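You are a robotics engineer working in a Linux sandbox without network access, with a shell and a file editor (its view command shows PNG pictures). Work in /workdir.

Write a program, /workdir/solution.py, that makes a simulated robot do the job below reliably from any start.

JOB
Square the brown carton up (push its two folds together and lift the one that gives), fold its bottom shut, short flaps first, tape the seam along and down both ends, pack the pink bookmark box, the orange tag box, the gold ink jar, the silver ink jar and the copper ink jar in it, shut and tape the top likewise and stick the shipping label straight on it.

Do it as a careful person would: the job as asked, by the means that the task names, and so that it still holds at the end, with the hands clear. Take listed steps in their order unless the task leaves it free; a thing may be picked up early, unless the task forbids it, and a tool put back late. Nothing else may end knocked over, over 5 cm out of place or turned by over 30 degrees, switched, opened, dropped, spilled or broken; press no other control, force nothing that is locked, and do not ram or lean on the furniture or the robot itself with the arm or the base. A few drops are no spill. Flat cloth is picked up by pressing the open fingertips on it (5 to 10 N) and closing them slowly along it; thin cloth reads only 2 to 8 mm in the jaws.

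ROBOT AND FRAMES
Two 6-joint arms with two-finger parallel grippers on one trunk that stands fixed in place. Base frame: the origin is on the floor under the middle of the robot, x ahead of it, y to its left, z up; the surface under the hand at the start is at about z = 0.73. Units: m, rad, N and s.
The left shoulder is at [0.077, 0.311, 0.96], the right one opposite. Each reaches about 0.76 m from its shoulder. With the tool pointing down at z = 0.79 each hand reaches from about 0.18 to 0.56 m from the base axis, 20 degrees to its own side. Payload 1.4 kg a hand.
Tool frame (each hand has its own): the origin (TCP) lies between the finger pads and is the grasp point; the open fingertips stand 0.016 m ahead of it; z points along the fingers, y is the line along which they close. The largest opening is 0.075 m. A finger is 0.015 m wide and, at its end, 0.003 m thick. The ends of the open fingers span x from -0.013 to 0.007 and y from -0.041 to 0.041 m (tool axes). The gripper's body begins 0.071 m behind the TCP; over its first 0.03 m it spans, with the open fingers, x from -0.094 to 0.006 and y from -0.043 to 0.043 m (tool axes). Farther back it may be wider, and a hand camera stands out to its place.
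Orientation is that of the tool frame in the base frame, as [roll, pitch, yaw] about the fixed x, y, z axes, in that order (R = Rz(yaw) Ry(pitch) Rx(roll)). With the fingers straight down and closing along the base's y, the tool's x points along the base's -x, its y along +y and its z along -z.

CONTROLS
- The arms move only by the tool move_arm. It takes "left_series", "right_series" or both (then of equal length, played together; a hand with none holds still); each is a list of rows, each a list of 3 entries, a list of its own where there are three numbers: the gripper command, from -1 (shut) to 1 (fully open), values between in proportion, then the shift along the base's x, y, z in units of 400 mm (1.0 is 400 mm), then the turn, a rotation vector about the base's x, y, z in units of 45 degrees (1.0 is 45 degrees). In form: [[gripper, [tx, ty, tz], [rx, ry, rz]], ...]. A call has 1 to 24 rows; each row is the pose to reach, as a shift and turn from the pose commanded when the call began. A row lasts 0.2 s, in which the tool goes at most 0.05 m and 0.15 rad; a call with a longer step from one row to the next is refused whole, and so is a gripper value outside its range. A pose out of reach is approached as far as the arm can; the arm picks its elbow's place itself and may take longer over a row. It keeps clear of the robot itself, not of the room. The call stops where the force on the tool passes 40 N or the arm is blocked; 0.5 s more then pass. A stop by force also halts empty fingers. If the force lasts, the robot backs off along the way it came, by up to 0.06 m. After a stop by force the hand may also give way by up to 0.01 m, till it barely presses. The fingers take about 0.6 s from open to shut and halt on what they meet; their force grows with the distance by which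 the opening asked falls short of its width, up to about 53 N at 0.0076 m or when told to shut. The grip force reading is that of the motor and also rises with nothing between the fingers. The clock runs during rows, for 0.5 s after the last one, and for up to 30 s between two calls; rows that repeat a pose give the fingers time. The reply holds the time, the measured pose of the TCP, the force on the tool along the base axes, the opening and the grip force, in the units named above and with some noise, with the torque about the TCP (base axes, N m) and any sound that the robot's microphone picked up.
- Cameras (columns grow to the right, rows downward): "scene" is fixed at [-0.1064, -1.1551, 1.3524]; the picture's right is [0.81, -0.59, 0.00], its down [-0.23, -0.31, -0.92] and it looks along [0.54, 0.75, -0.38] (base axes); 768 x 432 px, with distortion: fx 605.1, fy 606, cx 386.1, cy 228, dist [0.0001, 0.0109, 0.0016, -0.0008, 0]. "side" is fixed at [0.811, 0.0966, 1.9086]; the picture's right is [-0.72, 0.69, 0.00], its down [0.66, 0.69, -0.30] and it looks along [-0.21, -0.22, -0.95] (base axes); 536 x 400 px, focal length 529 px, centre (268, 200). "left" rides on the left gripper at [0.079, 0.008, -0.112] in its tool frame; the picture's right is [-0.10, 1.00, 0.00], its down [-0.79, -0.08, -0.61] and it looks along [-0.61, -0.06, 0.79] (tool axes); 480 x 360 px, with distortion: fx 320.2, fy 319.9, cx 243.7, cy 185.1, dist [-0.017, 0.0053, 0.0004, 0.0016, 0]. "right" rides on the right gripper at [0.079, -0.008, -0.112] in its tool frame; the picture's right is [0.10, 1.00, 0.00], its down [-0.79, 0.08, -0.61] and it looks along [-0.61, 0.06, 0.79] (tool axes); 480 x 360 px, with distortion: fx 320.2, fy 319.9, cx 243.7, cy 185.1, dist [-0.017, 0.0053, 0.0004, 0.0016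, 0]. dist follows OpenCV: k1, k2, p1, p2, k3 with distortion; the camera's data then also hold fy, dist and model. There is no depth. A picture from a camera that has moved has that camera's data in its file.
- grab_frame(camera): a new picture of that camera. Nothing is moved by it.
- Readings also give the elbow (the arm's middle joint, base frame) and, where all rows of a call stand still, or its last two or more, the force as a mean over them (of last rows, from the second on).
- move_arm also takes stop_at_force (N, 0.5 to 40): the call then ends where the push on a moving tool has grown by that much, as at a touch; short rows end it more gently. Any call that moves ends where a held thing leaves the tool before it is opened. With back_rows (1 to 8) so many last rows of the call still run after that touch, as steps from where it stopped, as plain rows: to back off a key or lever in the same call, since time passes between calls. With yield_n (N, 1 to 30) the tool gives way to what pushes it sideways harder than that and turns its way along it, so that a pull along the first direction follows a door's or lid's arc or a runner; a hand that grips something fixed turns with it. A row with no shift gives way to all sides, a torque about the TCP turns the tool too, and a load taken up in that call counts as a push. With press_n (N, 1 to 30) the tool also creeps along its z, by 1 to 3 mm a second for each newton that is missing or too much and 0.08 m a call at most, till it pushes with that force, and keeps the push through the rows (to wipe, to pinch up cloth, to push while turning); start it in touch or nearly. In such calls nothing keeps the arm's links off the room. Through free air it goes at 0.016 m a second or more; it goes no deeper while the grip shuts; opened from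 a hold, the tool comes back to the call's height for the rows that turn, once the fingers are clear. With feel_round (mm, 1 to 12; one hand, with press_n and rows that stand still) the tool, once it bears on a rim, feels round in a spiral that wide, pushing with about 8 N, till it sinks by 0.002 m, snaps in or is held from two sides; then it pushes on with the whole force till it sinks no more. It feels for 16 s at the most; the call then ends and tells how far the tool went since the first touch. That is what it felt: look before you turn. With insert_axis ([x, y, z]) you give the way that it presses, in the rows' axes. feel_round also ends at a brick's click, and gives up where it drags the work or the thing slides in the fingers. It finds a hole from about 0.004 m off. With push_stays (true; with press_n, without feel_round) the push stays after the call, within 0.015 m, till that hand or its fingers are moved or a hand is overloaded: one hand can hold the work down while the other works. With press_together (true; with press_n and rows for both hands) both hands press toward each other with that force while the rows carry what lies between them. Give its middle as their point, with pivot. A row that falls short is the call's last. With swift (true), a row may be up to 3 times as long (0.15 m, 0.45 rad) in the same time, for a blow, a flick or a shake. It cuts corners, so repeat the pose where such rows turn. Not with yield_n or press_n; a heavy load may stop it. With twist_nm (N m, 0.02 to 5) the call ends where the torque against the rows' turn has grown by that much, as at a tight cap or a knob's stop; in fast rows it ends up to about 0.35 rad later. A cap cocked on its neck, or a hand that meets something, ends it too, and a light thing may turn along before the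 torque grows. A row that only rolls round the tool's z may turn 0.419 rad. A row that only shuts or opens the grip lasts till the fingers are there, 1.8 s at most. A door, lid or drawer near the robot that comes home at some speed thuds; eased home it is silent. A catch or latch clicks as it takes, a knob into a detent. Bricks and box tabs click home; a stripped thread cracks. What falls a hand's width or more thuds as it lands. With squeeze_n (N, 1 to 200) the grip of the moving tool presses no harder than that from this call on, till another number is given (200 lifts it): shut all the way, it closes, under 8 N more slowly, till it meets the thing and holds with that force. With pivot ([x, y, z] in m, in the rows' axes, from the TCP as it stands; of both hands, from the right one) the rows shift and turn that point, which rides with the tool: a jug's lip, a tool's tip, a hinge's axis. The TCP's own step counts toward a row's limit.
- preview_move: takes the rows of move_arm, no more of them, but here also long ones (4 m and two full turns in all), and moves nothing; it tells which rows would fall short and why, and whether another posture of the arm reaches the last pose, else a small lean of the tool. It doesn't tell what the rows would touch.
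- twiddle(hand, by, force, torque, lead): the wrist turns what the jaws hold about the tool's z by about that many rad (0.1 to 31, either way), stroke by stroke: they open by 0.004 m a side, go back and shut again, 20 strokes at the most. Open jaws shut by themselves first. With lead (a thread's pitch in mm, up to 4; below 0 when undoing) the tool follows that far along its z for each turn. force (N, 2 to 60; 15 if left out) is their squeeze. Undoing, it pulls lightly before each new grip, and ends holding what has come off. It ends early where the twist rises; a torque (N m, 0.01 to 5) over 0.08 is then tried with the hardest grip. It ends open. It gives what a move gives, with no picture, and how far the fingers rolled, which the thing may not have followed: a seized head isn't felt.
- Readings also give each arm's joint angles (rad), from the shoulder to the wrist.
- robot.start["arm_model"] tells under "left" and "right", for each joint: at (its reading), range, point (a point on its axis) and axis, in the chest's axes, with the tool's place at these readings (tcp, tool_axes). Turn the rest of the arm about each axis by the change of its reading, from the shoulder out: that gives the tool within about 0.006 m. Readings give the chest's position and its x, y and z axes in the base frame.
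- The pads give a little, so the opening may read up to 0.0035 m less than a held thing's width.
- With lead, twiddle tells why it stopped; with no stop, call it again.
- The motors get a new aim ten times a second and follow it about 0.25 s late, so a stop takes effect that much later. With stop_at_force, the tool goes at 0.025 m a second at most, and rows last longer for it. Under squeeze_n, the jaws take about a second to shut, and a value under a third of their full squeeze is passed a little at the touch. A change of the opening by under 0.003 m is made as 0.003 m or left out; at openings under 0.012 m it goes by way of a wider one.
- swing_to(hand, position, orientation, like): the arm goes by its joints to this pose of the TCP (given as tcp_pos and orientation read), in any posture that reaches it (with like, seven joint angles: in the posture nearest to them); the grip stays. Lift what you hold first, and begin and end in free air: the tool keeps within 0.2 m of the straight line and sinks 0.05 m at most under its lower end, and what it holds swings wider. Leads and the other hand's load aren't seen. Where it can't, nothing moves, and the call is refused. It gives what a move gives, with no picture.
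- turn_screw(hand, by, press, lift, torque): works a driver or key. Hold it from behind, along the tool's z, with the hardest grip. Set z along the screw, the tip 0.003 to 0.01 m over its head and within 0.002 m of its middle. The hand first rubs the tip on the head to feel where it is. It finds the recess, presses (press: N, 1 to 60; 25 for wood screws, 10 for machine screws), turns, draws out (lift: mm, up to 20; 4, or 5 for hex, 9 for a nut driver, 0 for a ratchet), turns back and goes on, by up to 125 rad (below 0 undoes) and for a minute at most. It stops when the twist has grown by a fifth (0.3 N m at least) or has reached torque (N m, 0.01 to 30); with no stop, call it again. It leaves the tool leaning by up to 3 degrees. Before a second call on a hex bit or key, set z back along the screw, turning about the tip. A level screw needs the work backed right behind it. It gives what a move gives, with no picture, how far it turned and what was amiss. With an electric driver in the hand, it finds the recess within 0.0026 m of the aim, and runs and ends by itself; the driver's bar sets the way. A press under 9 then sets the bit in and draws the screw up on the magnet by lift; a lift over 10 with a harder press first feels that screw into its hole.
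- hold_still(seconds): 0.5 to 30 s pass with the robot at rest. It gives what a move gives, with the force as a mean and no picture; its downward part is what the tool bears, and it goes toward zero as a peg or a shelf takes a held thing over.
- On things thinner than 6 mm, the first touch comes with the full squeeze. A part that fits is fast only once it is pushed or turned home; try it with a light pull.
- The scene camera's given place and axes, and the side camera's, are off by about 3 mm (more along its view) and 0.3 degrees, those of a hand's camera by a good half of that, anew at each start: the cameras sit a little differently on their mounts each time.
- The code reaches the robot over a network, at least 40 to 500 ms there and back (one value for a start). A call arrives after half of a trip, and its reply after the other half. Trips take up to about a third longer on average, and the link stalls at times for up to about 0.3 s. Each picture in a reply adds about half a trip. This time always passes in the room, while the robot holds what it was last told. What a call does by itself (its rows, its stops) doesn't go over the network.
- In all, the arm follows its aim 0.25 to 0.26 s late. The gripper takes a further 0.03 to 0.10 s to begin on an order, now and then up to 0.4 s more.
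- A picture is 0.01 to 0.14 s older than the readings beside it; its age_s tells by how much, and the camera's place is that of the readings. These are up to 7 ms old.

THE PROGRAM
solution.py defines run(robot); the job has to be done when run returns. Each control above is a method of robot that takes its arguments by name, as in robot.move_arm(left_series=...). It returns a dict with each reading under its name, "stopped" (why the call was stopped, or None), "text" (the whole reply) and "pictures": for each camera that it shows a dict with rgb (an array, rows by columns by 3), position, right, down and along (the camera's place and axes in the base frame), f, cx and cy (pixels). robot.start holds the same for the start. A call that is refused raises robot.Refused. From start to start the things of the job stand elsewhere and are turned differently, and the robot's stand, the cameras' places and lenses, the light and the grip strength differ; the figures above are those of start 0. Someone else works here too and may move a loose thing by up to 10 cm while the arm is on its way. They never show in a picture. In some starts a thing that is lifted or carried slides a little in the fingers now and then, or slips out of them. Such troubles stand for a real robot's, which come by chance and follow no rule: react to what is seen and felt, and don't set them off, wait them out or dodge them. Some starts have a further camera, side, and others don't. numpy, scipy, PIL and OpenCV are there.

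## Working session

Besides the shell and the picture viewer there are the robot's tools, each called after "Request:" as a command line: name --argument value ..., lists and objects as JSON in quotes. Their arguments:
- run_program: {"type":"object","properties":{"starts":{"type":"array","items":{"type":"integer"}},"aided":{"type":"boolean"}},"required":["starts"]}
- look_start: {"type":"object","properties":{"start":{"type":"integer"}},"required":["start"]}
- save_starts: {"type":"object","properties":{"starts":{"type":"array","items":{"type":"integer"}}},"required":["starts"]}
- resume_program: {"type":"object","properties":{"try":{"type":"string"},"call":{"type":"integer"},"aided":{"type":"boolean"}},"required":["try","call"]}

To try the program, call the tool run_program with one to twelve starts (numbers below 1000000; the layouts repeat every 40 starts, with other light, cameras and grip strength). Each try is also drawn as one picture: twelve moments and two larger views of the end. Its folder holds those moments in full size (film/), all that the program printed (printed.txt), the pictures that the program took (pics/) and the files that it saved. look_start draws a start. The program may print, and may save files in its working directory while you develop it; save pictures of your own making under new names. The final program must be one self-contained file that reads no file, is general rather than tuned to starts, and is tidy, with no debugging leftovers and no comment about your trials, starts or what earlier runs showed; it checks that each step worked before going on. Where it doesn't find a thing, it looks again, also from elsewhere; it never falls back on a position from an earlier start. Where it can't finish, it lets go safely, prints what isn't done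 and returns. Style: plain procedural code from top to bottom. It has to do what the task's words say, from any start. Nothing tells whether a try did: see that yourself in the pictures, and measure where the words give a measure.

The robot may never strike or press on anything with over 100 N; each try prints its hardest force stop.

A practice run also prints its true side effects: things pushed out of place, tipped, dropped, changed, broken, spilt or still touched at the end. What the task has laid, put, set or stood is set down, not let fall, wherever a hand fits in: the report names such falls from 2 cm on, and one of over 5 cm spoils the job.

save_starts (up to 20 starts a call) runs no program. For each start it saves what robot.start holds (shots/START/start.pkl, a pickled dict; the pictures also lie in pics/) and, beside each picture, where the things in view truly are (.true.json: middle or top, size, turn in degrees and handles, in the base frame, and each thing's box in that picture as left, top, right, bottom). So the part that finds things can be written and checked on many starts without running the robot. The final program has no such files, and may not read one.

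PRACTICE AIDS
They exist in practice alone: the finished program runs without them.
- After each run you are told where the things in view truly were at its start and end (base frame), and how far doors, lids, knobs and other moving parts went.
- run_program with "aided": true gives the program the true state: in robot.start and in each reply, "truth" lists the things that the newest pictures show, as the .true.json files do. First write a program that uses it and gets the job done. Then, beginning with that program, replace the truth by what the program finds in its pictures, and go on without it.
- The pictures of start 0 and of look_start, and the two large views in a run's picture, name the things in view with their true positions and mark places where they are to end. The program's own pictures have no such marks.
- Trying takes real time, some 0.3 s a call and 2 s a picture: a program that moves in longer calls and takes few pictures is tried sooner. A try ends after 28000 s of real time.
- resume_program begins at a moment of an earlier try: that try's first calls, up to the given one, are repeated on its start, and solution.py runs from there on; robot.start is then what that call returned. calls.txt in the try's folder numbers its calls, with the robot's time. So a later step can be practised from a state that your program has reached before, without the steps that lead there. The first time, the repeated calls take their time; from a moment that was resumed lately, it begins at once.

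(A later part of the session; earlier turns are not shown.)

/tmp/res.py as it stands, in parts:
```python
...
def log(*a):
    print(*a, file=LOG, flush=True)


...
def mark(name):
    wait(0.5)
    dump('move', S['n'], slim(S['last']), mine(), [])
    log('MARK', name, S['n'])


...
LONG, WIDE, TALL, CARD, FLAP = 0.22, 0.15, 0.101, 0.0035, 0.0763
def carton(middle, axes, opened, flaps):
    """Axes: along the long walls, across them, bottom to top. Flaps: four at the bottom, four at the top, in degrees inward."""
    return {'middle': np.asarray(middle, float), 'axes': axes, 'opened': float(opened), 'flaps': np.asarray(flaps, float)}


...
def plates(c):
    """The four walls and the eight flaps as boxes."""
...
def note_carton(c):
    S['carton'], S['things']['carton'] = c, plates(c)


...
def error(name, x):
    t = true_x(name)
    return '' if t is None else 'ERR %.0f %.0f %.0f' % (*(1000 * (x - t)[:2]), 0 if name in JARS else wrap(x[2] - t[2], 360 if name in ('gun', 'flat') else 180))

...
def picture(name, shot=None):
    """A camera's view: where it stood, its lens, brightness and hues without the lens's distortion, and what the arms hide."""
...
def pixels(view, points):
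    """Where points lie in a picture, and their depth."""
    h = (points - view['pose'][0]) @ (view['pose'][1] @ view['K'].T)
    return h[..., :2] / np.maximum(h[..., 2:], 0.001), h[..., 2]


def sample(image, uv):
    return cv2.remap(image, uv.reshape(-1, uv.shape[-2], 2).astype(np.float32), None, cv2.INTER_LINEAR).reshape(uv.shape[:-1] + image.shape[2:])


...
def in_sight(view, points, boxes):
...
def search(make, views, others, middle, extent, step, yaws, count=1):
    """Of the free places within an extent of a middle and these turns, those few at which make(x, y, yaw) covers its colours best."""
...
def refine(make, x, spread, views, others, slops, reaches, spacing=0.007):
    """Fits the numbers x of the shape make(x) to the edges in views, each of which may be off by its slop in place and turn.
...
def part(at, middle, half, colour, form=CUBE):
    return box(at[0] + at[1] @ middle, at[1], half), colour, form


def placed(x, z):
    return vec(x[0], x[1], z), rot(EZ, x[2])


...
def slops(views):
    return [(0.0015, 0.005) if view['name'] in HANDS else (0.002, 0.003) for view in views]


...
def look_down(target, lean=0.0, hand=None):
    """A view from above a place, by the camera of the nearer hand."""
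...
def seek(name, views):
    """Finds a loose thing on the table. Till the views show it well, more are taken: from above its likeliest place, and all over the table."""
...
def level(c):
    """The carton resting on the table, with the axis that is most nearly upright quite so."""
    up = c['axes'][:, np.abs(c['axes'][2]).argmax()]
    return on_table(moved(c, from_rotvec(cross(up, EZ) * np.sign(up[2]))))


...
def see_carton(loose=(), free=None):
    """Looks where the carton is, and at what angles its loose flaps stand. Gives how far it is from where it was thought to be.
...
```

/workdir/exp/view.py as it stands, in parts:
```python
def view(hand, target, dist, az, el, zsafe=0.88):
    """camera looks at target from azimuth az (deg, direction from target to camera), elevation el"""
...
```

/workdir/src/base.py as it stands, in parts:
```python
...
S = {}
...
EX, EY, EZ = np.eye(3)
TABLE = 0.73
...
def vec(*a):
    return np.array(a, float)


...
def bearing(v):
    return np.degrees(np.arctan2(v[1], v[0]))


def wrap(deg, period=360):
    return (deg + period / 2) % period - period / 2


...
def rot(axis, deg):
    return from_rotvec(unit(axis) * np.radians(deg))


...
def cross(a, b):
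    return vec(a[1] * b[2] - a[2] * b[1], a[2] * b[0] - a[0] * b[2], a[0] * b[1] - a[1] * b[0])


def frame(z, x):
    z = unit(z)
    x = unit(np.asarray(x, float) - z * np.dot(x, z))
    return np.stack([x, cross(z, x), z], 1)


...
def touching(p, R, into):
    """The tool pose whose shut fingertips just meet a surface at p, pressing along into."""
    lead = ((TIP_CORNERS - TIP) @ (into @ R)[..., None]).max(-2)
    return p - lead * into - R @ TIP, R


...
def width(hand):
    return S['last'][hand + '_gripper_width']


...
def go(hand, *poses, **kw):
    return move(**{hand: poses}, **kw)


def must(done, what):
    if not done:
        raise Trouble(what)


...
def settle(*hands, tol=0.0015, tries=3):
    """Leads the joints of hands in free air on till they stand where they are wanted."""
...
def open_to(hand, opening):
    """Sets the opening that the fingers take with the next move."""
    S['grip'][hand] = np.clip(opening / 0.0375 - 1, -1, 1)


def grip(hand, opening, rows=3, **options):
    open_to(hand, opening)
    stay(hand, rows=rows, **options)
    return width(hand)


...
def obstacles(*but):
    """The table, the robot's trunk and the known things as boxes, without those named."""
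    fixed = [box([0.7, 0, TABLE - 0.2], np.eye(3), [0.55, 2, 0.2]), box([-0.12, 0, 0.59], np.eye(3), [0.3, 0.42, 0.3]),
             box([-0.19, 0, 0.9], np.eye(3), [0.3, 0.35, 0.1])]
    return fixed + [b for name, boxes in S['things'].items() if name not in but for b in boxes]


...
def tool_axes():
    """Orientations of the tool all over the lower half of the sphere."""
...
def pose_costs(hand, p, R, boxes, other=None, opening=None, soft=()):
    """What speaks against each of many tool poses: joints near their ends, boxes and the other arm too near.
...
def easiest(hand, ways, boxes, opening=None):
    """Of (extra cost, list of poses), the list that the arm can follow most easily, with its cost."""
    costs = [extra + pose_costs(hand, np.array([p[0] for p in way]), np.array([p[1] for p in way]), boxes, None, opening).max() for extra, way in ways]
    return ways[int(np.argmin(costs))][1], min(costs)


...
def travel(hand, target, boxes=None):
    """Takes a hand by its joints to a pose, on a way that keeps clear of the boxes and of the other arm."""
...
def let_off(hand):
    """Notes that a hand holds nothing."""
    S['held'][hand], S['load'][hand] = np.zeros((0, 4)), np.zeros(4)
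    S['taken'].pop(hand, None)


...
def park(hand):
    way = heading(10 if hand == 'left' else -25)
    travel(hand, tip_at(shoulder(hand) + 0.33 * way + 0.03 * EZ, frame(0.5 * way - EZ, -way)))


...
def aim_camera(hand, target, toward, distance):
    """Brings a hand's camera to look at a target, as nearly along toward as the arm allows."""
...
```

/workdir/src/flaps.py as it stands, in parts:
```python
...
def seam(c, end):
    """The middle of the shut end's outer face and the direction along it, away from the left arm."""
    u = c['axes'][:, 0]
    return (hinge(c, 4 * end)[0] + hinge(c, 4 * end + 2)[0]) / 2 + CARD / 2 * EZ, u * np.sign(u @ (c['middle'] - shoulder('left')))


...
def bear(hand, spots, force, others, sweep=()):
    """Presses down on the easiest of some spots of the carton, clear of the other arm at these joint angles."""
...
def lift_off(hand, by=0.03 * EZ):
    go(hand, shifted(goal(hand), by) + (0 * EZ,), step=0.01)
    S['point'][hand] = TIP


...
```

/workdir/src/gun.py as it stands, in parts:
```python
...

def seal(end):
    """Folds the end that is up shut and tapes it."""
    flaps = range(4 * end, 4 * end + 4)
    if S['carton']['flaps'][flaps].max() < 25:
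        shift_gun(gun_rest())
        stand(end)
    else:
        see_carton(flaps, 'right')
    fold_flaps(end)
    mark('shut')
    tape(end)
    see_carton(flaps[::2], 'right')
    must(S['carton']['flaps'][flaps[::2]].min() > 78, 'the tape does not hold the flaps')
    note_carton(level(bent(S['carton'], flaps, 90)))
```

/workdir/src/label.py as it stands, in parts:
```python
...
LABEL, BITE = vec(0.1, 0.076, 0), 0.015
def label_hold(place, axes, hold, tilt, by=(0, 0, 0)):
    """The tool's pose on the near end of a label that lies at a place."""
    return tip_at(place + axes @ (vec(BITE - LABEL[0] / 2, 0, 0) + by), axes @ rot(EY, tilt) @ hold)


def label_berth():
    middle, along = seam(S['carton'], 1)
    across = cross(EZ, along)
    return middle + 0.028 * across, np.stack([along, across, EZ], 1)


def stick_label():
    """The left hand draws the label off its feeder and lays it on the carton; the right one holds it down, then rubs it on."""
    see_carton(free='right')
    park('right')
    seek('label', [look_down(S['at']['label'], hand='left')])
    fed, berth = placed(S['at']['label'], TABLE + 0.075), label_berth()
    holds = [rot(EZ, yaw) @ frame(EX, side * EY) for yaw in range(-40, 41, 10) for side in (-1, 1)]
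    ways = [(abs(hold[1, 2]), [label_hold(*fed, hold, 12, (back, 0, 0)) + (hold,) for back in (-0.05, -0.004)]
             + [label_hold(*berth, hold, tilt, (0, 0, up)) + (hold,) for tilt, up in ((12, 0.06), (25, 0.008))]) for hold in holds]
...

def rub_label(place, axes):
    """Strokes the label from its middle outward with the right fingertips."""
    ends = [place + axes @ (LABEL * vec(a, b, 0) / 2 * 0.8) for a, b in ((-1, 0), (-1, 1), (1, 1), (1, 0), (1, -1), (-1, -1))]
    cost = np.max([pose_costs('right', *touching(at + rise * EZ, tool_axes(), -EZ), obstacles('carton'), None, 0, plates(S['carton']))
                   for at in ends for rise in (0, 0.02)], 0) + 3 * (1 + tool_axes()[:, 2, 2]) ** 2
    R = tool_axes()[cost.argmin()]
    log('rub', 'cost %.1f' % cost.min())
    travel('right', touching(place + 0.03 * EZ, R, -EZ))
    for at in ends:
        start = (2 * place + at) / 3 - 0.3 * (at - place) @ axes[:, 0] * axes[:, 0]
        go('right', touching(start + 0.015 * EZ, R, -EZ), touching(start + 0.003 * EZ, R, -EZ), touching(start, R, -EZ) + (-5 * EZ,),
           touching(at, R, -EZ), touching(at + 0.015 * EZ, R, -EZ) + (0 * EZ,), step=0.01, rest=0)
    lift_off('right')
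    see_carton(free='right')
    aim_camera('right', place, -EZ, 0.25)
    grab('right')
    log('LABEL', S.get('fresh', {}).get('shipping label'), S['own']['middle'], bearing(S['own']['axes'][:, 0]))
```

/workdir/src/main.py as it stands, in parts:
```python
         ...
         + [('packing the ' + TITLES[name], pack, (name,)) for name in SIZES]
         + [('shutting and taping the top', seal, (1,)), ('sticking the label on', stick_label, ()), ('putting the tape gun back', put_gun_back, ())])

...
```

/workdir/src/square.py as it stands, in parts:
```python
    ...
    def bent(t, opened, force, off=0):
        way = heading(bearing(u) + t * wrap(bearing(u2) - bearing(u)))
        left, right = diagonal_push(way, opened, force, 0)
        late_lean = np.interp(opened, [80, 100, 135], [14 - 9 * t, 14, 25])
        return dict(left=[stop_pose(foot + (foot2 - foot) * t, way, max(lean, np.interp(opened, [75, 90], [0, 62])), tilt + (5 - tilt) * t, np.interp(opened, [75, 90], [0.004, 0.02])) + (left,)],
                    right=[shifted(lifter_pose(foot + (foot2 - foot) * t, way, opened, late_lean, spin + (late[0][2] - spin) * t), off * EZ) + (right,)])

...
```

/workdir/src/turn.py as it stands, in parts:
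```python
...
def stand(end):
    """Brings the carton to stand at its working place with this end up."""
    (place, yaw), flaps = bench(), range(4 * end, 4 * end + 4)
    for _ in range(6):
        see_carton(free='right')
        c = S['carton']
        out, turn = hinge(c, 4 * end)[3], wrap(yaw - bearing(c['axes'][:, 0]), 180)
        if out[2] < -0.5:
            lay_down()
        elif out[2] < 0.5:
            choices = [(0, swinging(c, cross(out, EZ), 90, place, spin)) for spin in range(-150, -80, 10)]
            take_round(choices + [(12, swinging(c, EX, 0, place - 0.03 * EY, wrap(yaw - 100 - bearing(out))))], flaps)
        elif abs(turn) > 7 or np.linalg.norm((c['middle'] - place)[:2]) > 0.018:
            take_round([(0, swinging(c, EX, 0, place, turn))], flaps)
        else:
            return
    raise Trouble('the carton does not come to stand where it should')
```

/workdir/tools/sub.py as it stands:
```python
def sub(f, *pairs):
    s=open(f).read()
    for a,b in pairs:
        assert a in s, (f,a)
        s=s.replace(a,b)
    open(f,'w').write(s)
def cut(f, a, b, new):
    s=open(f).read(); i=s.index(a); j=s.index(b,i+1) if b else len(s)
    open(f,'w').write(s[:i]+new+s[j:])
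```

```bash
cd /workdir && python3 - <<'E'
exec(open('tools/sub.py').read())
sub('src/gun.py',
("""def seal(end):
""","""def tape_shows(view, at, across):
    \"\"\"Whether a strip as wide as the tape stands out by its hue near a place on the carton; None where the view does not show that place.\"\"\"
    points = at + np.arange(-24, 25)[:, None] * 0.002 * across
    hue = np.where(in_sight(view, points, []), sample(view['hues'], pixels(view, points[None])[0])[0].sum(1), np.nan)
    rises = np.array([[np.mean(hue[m + side * np.arange(5, 10)] - hue[m + side * np.arange(14, 19)]) for side in (-1, 1)] for m in range(18, 31)])
    return np.abs(rises).min(1).max() > 0.18 if np.isfinite(rises).all() else None


def check_tape(end):
    \"\"\"Looks at both ends of the carton, each with the nearer hand.\"\"\"
    (middle, along), views = seam(S['carton'], end), []
    across = cross(EZ, along)
    for hand, out in (('right', along), ('left', -along)):
        S['grip'][hand] = -1
        aim_camera(hand, middle + LONG / 2 * out - 0.02 * EZ, -out - 0.8 * EZ, 0.27)
        views.append(picture(hand))
        park(hand)
        wall = [tape_shows(views[-1], middle + (LONG / 2 + CARD) * out - depth * EZ, across) for depth in (0.018, 0.032)]
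        log('  tape wall', hand, wall)
        must(False not in wall, 'the tape does not run down both ends')
    top = [tape_shows(view, middle + s * along, across) for view in views for s in np.linspace(-0.09, 0.09, 7)]
    log('  tape top', top)
    must(top.count(True) >= top.count(False), 'the tape does not cover the seam')


def seal(end):
"""),
("""    see_carton(flaps[::2], 'right')
    must(S['carton']['flaps'][flaps[::2]].min() > 78, 'the tape does not hold the flaps')
    note_carton(level(bent(S['carton'], flaps, 90)))
""","""    see_carton(free='right')
    check_tape(end)
"""))
cut('src/label.py','def stick_label():','def rub_label(', '''def take_label():
    """The left hand draws the label off its feeder, with a hold in which it can also lay it on the carton."""
    see_carton(free='right')
    park('right')
    seek('label', [look_down(S['at']['label'], hand='left')])
    fed, berth = placed(S['at']['label'], TABLE + 0.075), label_berth()
    holds = [rot(EZ, yaw) @ frame(EX, side * EY) for yaw in range(-40, 41, 10) for side in (-1, 1)]
    ways = [(abs(hold[1, 2]), [label_hold(*fed, hold, 12, (back, 0, 0)) + (hold,) for back in (-0.05, -0.004)]
             + [label_hold(*berth, hold, tilt, (0, 0, up)) + (hold,) for tilt, up in ((12, 0.06), (25, 0.008))]) for hold in holds]
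    way, cost = easiest('left', ways, obstacles(), 0.01)
    hold = S['hold'] = way[0][2]
    log('label', 'cost %.1f' % cost, hold[:, 2], hold[:, 0])
    open_to('left', 0.03)
    travel('left', way[0][:2])
    settle('left')
    go('left', label_hold(*fed, hold, 12), step=0.01)
    settle('left', tries=2)
    grip('left', 0, rows=4, squeeze_n=200)
    go('left', *[label_hold(*fed, hold, 12, by) for by in ((-0.02, 0, 0.004), (-0.06, 0, 0.015))], step=0.006)
    go('left', label_hold(*fed, hold, 12, (-0.11, 0, 0.05)), step=0.012)
    must(width('left') > 0.00005, 'the fingers missed the label')


def lay_label():
    """The left hand lays the label on the carton, and lets go of it once the right one holds it down."""
    berth, hold = label_berth(), S['hold']
    must(width('left') > 0.00005, 'the label is not in the fingers')
    S['held']['left'] = np.array([[x, 0, z, 0.02] for x in (-0.02, 0.02) for z in (0.04, 0.085)])
    travel('left', label_hold(*berth, hold, 12, (0, 0, 0.08)))
    settle('left')
    mark('over')
    for tilt, by in ((12, (0.004, 0, 0.045)), (12, (0.003, 0, 0.025)), (18, (0.001, 0, 0.012)), (25, (0, 0, 0.004))):
        go('left', label_hold(*berth, hold, tilt, by), step=0.006)
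    let_off('left')
    settle('left', tries=1)
    bear('right', [berth[0] + 0.02 * berth[1][:, 0]], 6, [S['want']['left']])
    open_to('left', 0.012)
    go('left', label_hold(*berth, hold, 25, (0, 0, 0.009)), rest=3)
    go('left', label_hold(*berth, hold, 25, (-0.05, 0, 0.01)), step=0.005)
    go('left', label_hold(*berth, hold, 25, (-0.07, 0, 0.04)))
    park('left')
    lift_off('right')


def find_label():
    """The place and axes of the label on the carton."""
    place, axes = label_berth()
    aim_camera('right', place - 0.02 * axes[:, 1], -EZ, 0.3)
    views = [picture('right')]

    def make(x):
        return [part(placed(x, place[2]), np.zeros(3), LABEL / 2 + 0.0002, 'white')]

    guesses = search(make, views, [], place, (0.06, 0.06), 0.008, bearing(axes[:, 0]) + np.arange(-40, 41, 8), 2) + [vec(*place[:2], bearing(axes[:, 0]))]
    x, found = max([refine(make, x, vec(0.02, 0.02, 10), views, [], slops(views), (0.01, 0.006, 0.004, 0.003))[:2] for x in guesses], key=lambda fit: fit[1])
    log('  label', x, place, bearing(axes[:, 0]), 'found %.2f' % found, error('label', x))
    must(found > 0.35, 'the label is not on the carton')
    return placed(x, place[2])


''')
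s=open('src/label.py').read()
s=s[:s.index('def rub_label(')]+'''def rub_label():
    """Strokes the label from its middle outward with the right fingertips."""
    place, axes = find_label()
    ends = [place + axes @ (LABEL * vec(a, b, 0) / 2 * 0.8) for a, b in ((-1, 0), (-1, 1), (1, 1), (1, 0), (1, -1), (-1, -1))]
    cost = np.max([pose_costs('right', *touching(at + rise * EZ, tool_axes(), -EZ), obstacles('carton'), None, 0, plates(S['carton']))
                   for at in ends for rise in (0, 0.02)], 0) + 3 * (1 + tool_axes()[:, 2, 2]) ** 2
    R = tool_axes()[cost.argmin()]
    log('rub', 'cost %.1f' % cost.min())
    travel('right', touching(place + 0.03 * EZ, R, -EZ))
    for at in ends:
        start = (2 * place + at) / 3 - 0.3 * (at - place) @ axes[:, 0] * axes[:, 0]
        go('right', touching(start + 0.015 * EZ, R, -EZ), touching(start + 0.003 * EZ, R, -EZ), touching(start, R, -EZ) + (-5 * EZ,),
           touching(at, R, -EZ), touching(at + 0.015 * EZ, R, -EZ) + (0 * EZ,), step=0.01, rest=0)
    lift_off('right')
    see_carton(free='right')
    askew = wrap(bearing(find_label()[1][:, 0]) - bearing(S['carton']['axes'][:, 0]), 180)
    if abs(askew) > 10:
        print('Not done: the label is stuck on %.0f degrees askew.' % abs(askew))
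'''
open('src/label.py','w').write(s)
sub('src/main.py',
("""('sticking the label on', stick_label, ()), ('putting the tape gun back', put_gun_back, ())])""",
"""('taking the label', take_label, ()), ('laying the label on', lay_label, ()),
            ('rubbing the label on', rub_label, ()), ('putting the tape gun back', put_gun_back, ())])"""))
E
cat src/survey.py src/square.py src/turn.py
```

```text
# ---------------------------------------------------------------- calibration

FAULT_SPREAD = vec(0.02, 0.035, 0.035, 0.07, 0.07, 0.1, 0.018, 0.014, 0.004, 0.012, 0.012)


def vantage_points(hand, parts, count):
    """Joint angles, as different as can be, from which a hand's camera sees the flat carton."""
    at, axes = camera_mount(hand)
    sight, outline = unit(axes @ vec(0, -0.17, 1)), np.vstack(vertices(parts))
    R = np.concatenate([tool_axes()] * 3)
    p = outline.mean(0) - np.repeat([0.3, 0.36, 0.43], len(tool_axes()))[:, None] * (R @ sight) - R @ at
    local = ((outline - p[:, None]) @ R - at) @ axes
    shown = ((np.abs(local[..., 0]) < 0.72 * local[..., 2]) & (np.abs(local[..., 1] + 0.12 * local[..., 2]) < 0.42 * local[..., 2])).mean(1)
    good = (pose_costs(hand, p, R, obstacles(), S['want'][OTHER[hand]], 0) < 1.0) & (p[:, 2] > TABLE + 0.15) & ((R @ sight)[:, 2] < -0.55) & (shown > 0.75)
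    q = joints(hand, p[good], R[good])
    if len(q) < count:
        raise Trouble('the %s camera cannot be brought over the carton' % hand)
    chosen = [q[((R @ sight)[good, 2] - shown[good]).argmin()]]
    while len(chosen) < count:
        chosen.append(q[np.min([np.linalg.norm((q - c) * vec(2, 1.5, 1.5, 1.2, 1.2, 0.6), axis=1) for c in chosen], 0).argmax()])
    for i in range(1, count):
        chosen[i:] = sorted(chosen[i:], key=lambda c: np.abs(c - chosen[i - 1]).max())
    return chosen


def sight_carton(view, x, wide):
    """Corrects a view's pose by the flat carton; the pose may be off by wide degrees. Gives the share of the outline found, the pose and what is known of it."""
    p, R = view['pose']
    grid = np.linspace(-wide, wide, 15)
    spins = np.array([from_rotvec(R @ np.radians([a, b, c])) for a in grid for b in grid for c in grid[1::2]])
    scores = cover(view, flat_parts(x, 'warm'), lambda points: p + (points - p) @ spins, 0.012)
    view = dict(view, pose=(p, spins[np.argmax(scores)] @ R))
    balance(view, flat_parts(x))
    if view['name'] not in S['cast']:
        return 0, view['pose'], None
    parts, slop = flat_parts(x), (0.02, 0.06) if view['name'] in HANDS else (0.008, 0.005)
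    _, found, change, information = refine(lambda _: parts, vec(), vec(), [view], [], [slop], (0.02, 0.012, 0.007, 0.004, 0.003, 0.002), 0.005)
    return found, nudged(view['pose'], change), information


def fit_fault(hand, views):
    """The arm's faults that explain best where its camera was found to be."""
    def misses(fault):
        poses = [within(true_pose(hand, view['q'], fault), view['mount']) for view in views]
        return np.concatenate([view['weight'] @ np.r_[p - view['pose'][0], rotvec(R @ view['pose'][1].T)] for view, (p, R) in zip(views, poses)] + [fault / FAULT_SPREAD])

    S['fault'][hand] = least_squares(misses, S['fault'][hand], x_scale=FAULT_SPREAD, loss='soft_l1', f_scale=2).x


def calibrate(hand, x):
    """Looks at the flat carton from several postures and learns how the arm's readings differ from where its hand is.
    Gives the carton's place and turn, with its two ends told apart."""
    views, S['grip'][hand], S['fault'][hand] = [], -1, np.zeros(11)
    for q in vantage_points(hand, flat_parts(x), 8):
        travel(hand, true_pose(hand, q))
        view = picture(hand)
        ways = [x] if views else [x, x + vec(0, 0, 180)]
        (found, view['pose'], information), way = max(((sight_carton(view, way, 11 if len(views) < 3 else 5), way) for way in ways), key=lambda r: r[0][0])
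        log('sight', hand, round(found, 2), way)
        if found > 0.6:
            x = way
            view['weight'] = np.linalg.inv(np.linalg.cholesky(4 * np.linalg.inv(information) + np.diag(np.repeat([0.001, 0.003], 3) ** 2)))
            views.append(view)
            fit_fault(hand, views)
    log('   fault', np.round(S['fault'][hand] * np.r_[[57.3] * 6, [1000] * 3, 57.3, 57.3], 1))
    if len(views) < 5:
        raise Trouble('the %s camera does not see the flat carton well' % hand)
    return x


def find_flat(views):
    """The flat carton's place and turn, and the share of its outline that the views show."""
    step, yaws, _ = SEARCH['flat']
    x = search(lambda x: flat_parts(x, 'warm'), views, [], vec(0.48, -0.2), (0.25, 0.35), step, yaws)[0]
    for view in views:
        balance(view, flat_parts(x))
    return max((refine(flat_parts, x + vec(0, 0, a), vec(0.02, 0.02, 5), views, [], slops(views), (0.015, 0.008, 0.004, 0.003))[:2] for a in (0, 180)), key=lambda fit: fit[1])


def see_flat(views):
    """Whether the carton lies flat about where it was; if so, its place is noted."""
    c = S['carton']
    x = vec(*c['middle'][:2], bearing(c['axes'][:, 0]))
    for start in [x] + search(lambda x: flat_parts(x, 'warm'), views, [], x, (0.15, 0.15), 0.012, x[2] + np.arange(-48, 49, 8)):
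        x, found = refine(flat_parts, start, vec(0.02, 0.02, 5), views, known('carton'), slops(views), (0.015, 0.008, 0.004, 0.003))[:2]
        log('  flat', x, round(found, 2), error('flat', x))
        if found > 0.72:
            note_carton(flat_carton(x))
            return True
    return False


def table_edge(views):
    """Where the table's front edge runs: the line across the base's x, before the tray, at which the views' brightness steps most."""
    xs, ys = corners(S['things']['tray'])[:, 0].min() + np.arange(-0.09, -0.012, 0.002), np.arange(-0.65, 0.35, 0.02)
    points, scores = np.stack(np.broadcast_arrays(xs[:, None], ys, TABLE), -1), 0
    for view in views:
        before, behind = [sample(view['look'], pixels(view, points + side * EX)[0]) for side in (-0.004, 0.004)]
        shown = in_sight(view, points.reshape(-1, 3), known()).reshape(points.shape[:2])
        step = cv2.blur((behind - before) / (behind + before + 1)[..., :1] * shown[..., None], (7, 1))
        scores += np.minimum(np.linalg.norm(step, axis=-1), 0.2).sum(1)
    log('edge', xs[scores.argmax()], xs[-1], (scores / scores.max() * 9).astype(int)[::3])
    return xs[scores.argmax()]


def fence():
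    """Keeps the arms off the back of the table and off what lies left of the tray, where other people's things stand."""
    side = corners(S['things']['tray'])[:, 1].max()
    S['things']['beyond'] = [box([S['edge'] + 0.72, 0, TABLE], np.eye(3), [0.25, 1, 0.3]), box([0.7, side + 0.34, TABLE], np.eye(3), [0.5, 0.3, 0.11])]


def survey():
    """Calibrates the arms and cameras on the flat carton and finds the things of the job."""
    S['things'], S['nudge'], S['cast'] = {'beyond': [box([0.7, 0, TABLE], np.eye(3), [0.5, 1, 0.11])]}, {}, {}
    for hand in HANDS:
        park(hand)
    fixed = [picture(name) for name in S['fixed']]
    x, found = find_flat(fixed)
    if found < SEARCH['flat'][2]:
        x, found = find_flat([look_down(vec(0.45, -0.2, 0))])
    log('flat', x, found, error('flat', x))
    if found < SEARCH['flat'][2]:
        raise Trouble('the flat carton is not to be found')
    S['things']['beyond'].append(box([x[0] + 0.55, 0, 0.9], np.eye(3), [0.25, 1, 0.2]))
    views = []
    for hand, spots in (('right', [(0.05, -0.33)]), ('left', [(-0.04, 0.34), (0.14, 0.3)])):
        x = calibrate(hand, x)
        views += [look_down(vec(x[0] + ahead, x[1] + aside, 0), hand=hand) for ahead, aside in spots]
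    for view in fixed:
        _, (p, R), _ = sight_carton(view, x, 1)
        S['nudge'][view['name']] = np.r_[p - view['pose'][0], rotvec(R @ view['pose'][1].T)]
    views += [picture(name) for name in S['fixed']]
    note_carton(flat_carton(x))
    if not see_flat(views[3:]) or np.linalg.norm((S['carton']['middle'] - x)[:2]) > 0.008:
        raise Trouble('the flat carton was moved')
    for name in ('gun', 'label', 'tray') + tuple(SIZES)[:3] + ('copper', 'silver'):
        seek(name, views)
    S['edge'], S['home'] = table_edge(views), S['at']['gun']
    fence()


# ---------------------------------------------------------------- squaring the carton up

FACE = vec(0.007, 0, 0.016)


def stop_pose(foot, u, lean, tilt, height):
    """The left fingers as a stop at the carton's left fold."""
    return touching(foot + height * EZ, rot(cross(u, EZ), -lean) @ rot(u, -tilt) @ frame(-EZ, cross(EZ, u)), -EZ)


def lifter_pose(foot, u, opened, lean, tilt):
    """The flat of the right fingers leaning over the fold that gives."""
    a = np.radians(opened)
    fold = foot - LONG * u + WIDE * (np.sin(a) * EZ - np.cos(a) * u) - min(opened / 15, 1) * (0.002 * EZ + 0.003 * u)
    return tip_at(fold + 0.001 * EZ, rot(cross(u, EZ), -lean) @ frame(-EZ, u) @ rot(EX, tilt), FACE)


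def diagonal_push(u, opened, force, down):
    a = np.radians(opened)
    slope = min(np.tan(0.6 * a), WIDE * np.sin(a) / (LONG + WIDE * np.cos(a))) if opened < 90 else 0.7
    return -force * u - down * EZ, force * (u - slope * EZ)


def reopened(c, opened):
    """The lying carton opened to another angle, the wall on the table staying where it is."""
    s = dict(c, opened=float(opened))
    return moved(s, by=folds(c)[0] - folds(s)[0])


def square_up():
    """The left fingers stop one fold; the right ones push the other toward it, lift it and lead it well past square, so that it stays."""
    if not see_flat([picture(name) for name in S['fixed']]):
        see_carton(free='right')
    c, boxes = S['carton'], obstacles('carton')[1:]
    if c['opened'] > 76:
        return
    u, u2 = c['axes'][:, 0], heading(120)
    foot, foot2 = folds(c)[1] * vec(1, 1, 0) + TABLE * EZ + 0.001 * u, bench()[0] + vec(0, -0.04, TABLE) + LONG / 2 * u2
    first = c['opened'] if c['opened'] > 8 else 0
    S['point']['right'] = FACE
    (stop, _), cost = easiest('left', [((lean - 20) / 40 + abs(tilt - 5) / 40, [(*stop_pose(foot, u, lean, tilt, h), lean, tilt) for h in (0, 0.04)])
                                       for lean in (20, 30, 40, 50) for tilt in (5, 15, 25, 35)], boxes, 0)
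    lifter, cost2 = easiest('right', [(abs(tilt) / 40, [(*lifter_pose(foot, u, a, 14, tilt), tilt) for a in (0, 75)]) for tilt in range(-40, 41, 10)], boxes, 0)
    late, cost3 = easiest('right', [(abs(t) / 80, [(*lifter_pose(foot2, u2, a, l, t), t) for a, l in ((75, 5), (100, 14), (135, 25))]) for t in range(-50, 51, 10)], boxes, 0)
    lean, tilt, spin = stop[2], stop[3], lifter[0][2]
    log('square', lean, tilt, spin, late[0][2], 'cost %.1f %.1f %.1f' % (cost, cost2, cost3))

    def at(gap, height, rise):
        return dict(left=[stop_pose(foot + gap * u, u, lean, tilt, height)], right=[shifted(lifter_pose(foot, u, first, 14, spin), rise * EZ - gap * u)])

    def bent(t, opened, force, off=0):
        way = heading(bearing(u) + t * wrap(bearing(u2) - bearing(u)))
        left, right = diagonal_push(way, opened, force, 0)
        late_lean = np.interp(opened, [80, 100, 135], [14 - 9 * t, 14, 25])
        return dict(left=[stop_pose(foot + (foot2 - foot) * t, way, max(lean, np.interp(opened, [75, 90], [0, 62])), tilt + (5 - tilt) * t, np.interp(opened, [75, 90], [0.004, 0.02])) + (left,)],
                    right=[shifted(lifter_pose(foot + (foot2 - foot) * t, way, opened, late_lean, spin + (late[0][2] - spin) * t), off * EZ) + (right,)])

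    for hand, way in at(0.02, 0.04, 0.04).items():
        S['grip'][hand] = -1
        travel(hand, way[0])
    must(first or see_flat([picture('scene')]) and np.abs(folds(S['carton']) - folds(c)).max() < 0.007, 'the flat carton was moved')
    move(**at(0.014, 0.008, 0.009), step=0.015)
    settle(*HANDS, tries=2)
    move(**at(0.014, -0.004, 0), step=0.003)
    push(left=-3 * EZ)
    move(**at(0, -0.002, 0), step=0.003)
    push(left=-8 * u - 3 * EZ, right=6 * u)
    if not first:
        go('right', *at(0, 0, 0.023)['right'], step=0.005)
        push(left=-26 * u - 8 * EZ, right=26 * u)
    S['maybe'] = [reopened(c, a) for a in (15, 30, 45, 60)]
    for opened, force in ((15, 26), (20, 22), (25, 18), (30, 15), (40, 10), (50, 7), (60, 5), (75, 4)):
        left, right = diagonal_push(u, opened, force, 2 + force / 5)
        if opened > first:
            must(move(left=[stop_pose(foot, u, lean, tilt, -0.002) + (left,)], right=[lifter_pose(foot, u, opened, 14, spin) + (right,)], step=0.01, rest=0), 'the carton does not give')
    note_carton(reopened(c, 75))
    must(see_carton() < 0.04, 'the fold did not lift')
    for t, opened in ((0.1, 75), (0.4, 75), (0.7, 75), (1, 75), (1, 90), (1, 105), (1, 120), (1, 135)):
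        move(**bent(t, opened, 4), step=0.01, rest=0)
    stay(*HANDS, rows=10)
    for opened, off in ((120, 0), (105, 0.002), (95, 0.008), (90, 0.018)):
        move(**bent(1, opened, 0, off), step=0.01, rest=0)
    move(left=[shifted(goal('left'), 0.04 * u2 + 0.03 * EZ)], right=[shifted(goal('right'), 0.01 * EZ - 0.04 * u2)])
    S['point']['right'] = TIP
    note_carton(moved(reopened(c, 86), rot(EZ, bearing(u2) - bearing(u)), foot, foot2 - foot))
    S['maybe'] = [reopened(S['carton'], a) for a in (30, 45, 60)]
    see_carton(free='right')
    must(S['carton']['opened'] > 76, 'the carton does not stay square')


# ---------------------------------------------------------------- turning the carton over

def lay_down():
    """Clasps the standing carton between the two hands' fingertips and lifts it, so that it swings onto its far wall."""
    c, (place, yaw) = S['carton'], bench()
    place, yaw, along = place - 0.03 * EY, yaw - 12, seam(c, 0)[1]
    spot = c['axes'].T @ (0.042 * cross(along, EZ) - 0.022 * EZ)
    turn = wrap(yaw - bearing(along), 180)
    start, end = c['middle'] + c['axes'] @ spot, place + rot(EZ, turn) @ rot(along, -90) @ c['axes'] @ spot
    states = []
    for tipped, share, lift in ((0, 0, 0), (25, 0, 0), (50, 0, 0.006), (105, 0.5, 0.03), (105, 1, 0.03), (90, 1, 0)):
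        s = on_table(moved(c, rot(EZ, turn * share) @ rot(along, -tipped)))
        states.append((moved(s, by=(start + (end - start) * share - s['middle'] - s['axes'] @ spot) * vec(1, 1, 0) + lift * EZ), rot(EZ, turn * share) @ along))
    ways, sides = {}, {'left': 1, 'right': -1}
    for hand, side in sides.items():
        S['grip'][hand] = -1
        stages = [touches(s['middle'] + s['axes'] @ spot - side * (LONG / 2 + CARD) * line, side * line, boxes=obstacles('carton'), soft=plates(s), force=6 * line)
                  for s, line in states]
        for i in (0, -1):
            stages[i]['off'] = -0.03 * side * states[i][1]
        ways[hand], cost = plan(hand, stages)
        log('clasp', hand, 'cost %.1f' % cost)
        must(ways[hand], 'the %s hand cannot clasp the carton' % hand)

    def at(i, gap=0.0, force=0):
        return {h: [shifted(ways[h][i], -gap * side * states[i][1]) + (force * side * states[i][1],)] for h, side in sides.items()}

    for hand, way in at(0, 0.025).items():
        travel(hand, way[0][:2])
    settle(*HANDS, tries=1)
    must(see_carton() < 0.012, 'the carton was moved')
    S['maybe'] = [states[i][0] for i in (0, 3, 5)]
    move(**at(0, 0.002), step=0.01, rest=0)
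    for i in range(len(states)):
        move(**at(i, 0, 9), step=0.01, turn=0.08, rest=8 if i == 2 else 1)
    move(**at(-1))
    move(**at(-1, 0.03), step=0.015)
    note_carton(states[-1][0])
    park('left')


def swinging(c, axis, angle, place, yaw):
    """States of a carton that is lifted, tipped about a level axis, turned by yaw and set down at a place."""
    def state(share, lift):
        s = on_table(moved(c, rot(EZ, yaw * share ** 1.5) @ rot(axis, angle * min(1, 1.15 * share))))
        return moved(s, by=(place - c['middle']) * vec(1, 1, 0) * share + lift * EZ)

    count = int(max(abs(angle), abs(yaw)) / 20) + 2
    return [c] + [state(i / count, 0.018) for i in range(count + 1)] + [state(1, 0)]


def flap_holds(hand, states, flaps):
    """The easiest way to take the carton through its states by one of these flaps: cost and tool poses, the first and last off the flap."""
    best, c, boxes = (np.inf, None), states[0], obstacles('carton')
    for k in flaps:
        at, reach, normal = flap_frame(c, k)
        spots = [at + reach * (FLAP - 0.018) + hinge(c, k)[1] * side for side in (-0.025, 0, 0.025)]
        p, R = [np.concatenate(part) for part in zip(*[pinches(spot, normal, 0)['poses'] for spot in spots])]
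        off = p + 0.05 * reach - 0.02 * R[..., 2]
        cost = sum(pose_costs(hand, at, R, boxes + plates(c), None, 0.035) for at in (p, off)) + 100 * (R[..., 2] @ reach > -0.3)
        p, off, R, cost = p[cost < 20], off[cost < 20], R[cost < 20], cost[cost < 20]
        way = [(s['middle'] + (at - c['middle']) @ c['axes'] @ s['axes'].T, s['axes'] @ c['axes'].T @ R)
               for s, at in [(c, off)] + [(s, p) for s in states] + [(states[-1], off)]]
        if len(cost):
            cost = cost + np.max([pose_costs(hand, p, R, boxes) for p, R in way], 0)
            i = cost.argmin()
            best = min(best, (cost[i], [(p[i], R[i]) for p, R in way]), key=lambda b: b[0])
    return best


def take_round(choices, flaps):
    """Takes the carton by a flap through the easiest of several (extra cost, list of states)."""
    (cost, way), extra, states = min(((flap_holds('right', states, flaps), extra, states) for extra, states in choices), key=lambda b: b[0][0] + b[1])
    log('round', 'cost %.1f' % cost, [i for i, s in enumerate(choices) if s[1] is states])
    must(cost < 60, 'no flap of the carton is within reach')
    open_to('right', 0.035)
    travel('right', way[0])
    settle('right', tries=1)
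    go('right', way[1], step=0.02)
    must(grip('right', 0, rows=4, squeeze_n=15) > 0.001, 'the fingers missed the flap')
    S['maybe'] = states[::3]
    must(go('right', *way[2:-2], step=0.02, turn=0.1) and width('right') > 0.001, 'the carton slipped from the fingers')
    go('right', shifted(way[-2], -0.003 * EZ), step=0.006)
    grip('right', 0.035, squeeze_n=200)
    go('right', way[-1], step=0.02)
    note_carton(states[-1])


def stand(end):
    """Brings the carton to stand at its working place with this end up."""
    (place, yaw), flaps = bench(), range(4 * end, 4 * end + 4)
    for _ in range(6):
        see_carton(free='right')
        c = S['carton']
        out, turn = hinge(c, 4 * end)[3], wrap(yaw - bearing(c['axes'][:, 0]), 180)
        if out[2] < -0.5:
            lay_down()
        elif out[2] < 0.5:
            choices = [(0, swinging(c, cross(out, EZ), 90, place, spin)) for spin in range(-150, -80, 10)]
            take_round(choices + [(12, swinging(c, EX, 0, place - 0.03 * EY, wrap(yaw - 100 - bearing(out))))], flaps)
        elif abs(turn) > 7 or np.linalg.norm((c['middle'] - place)[:2]) > 0.018:
            take_round([(0, swinging(c, EX, 0, place, turn))], flaps)
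        else:
            return
    raise Trouble('the carton does not come to stand where it should')
```

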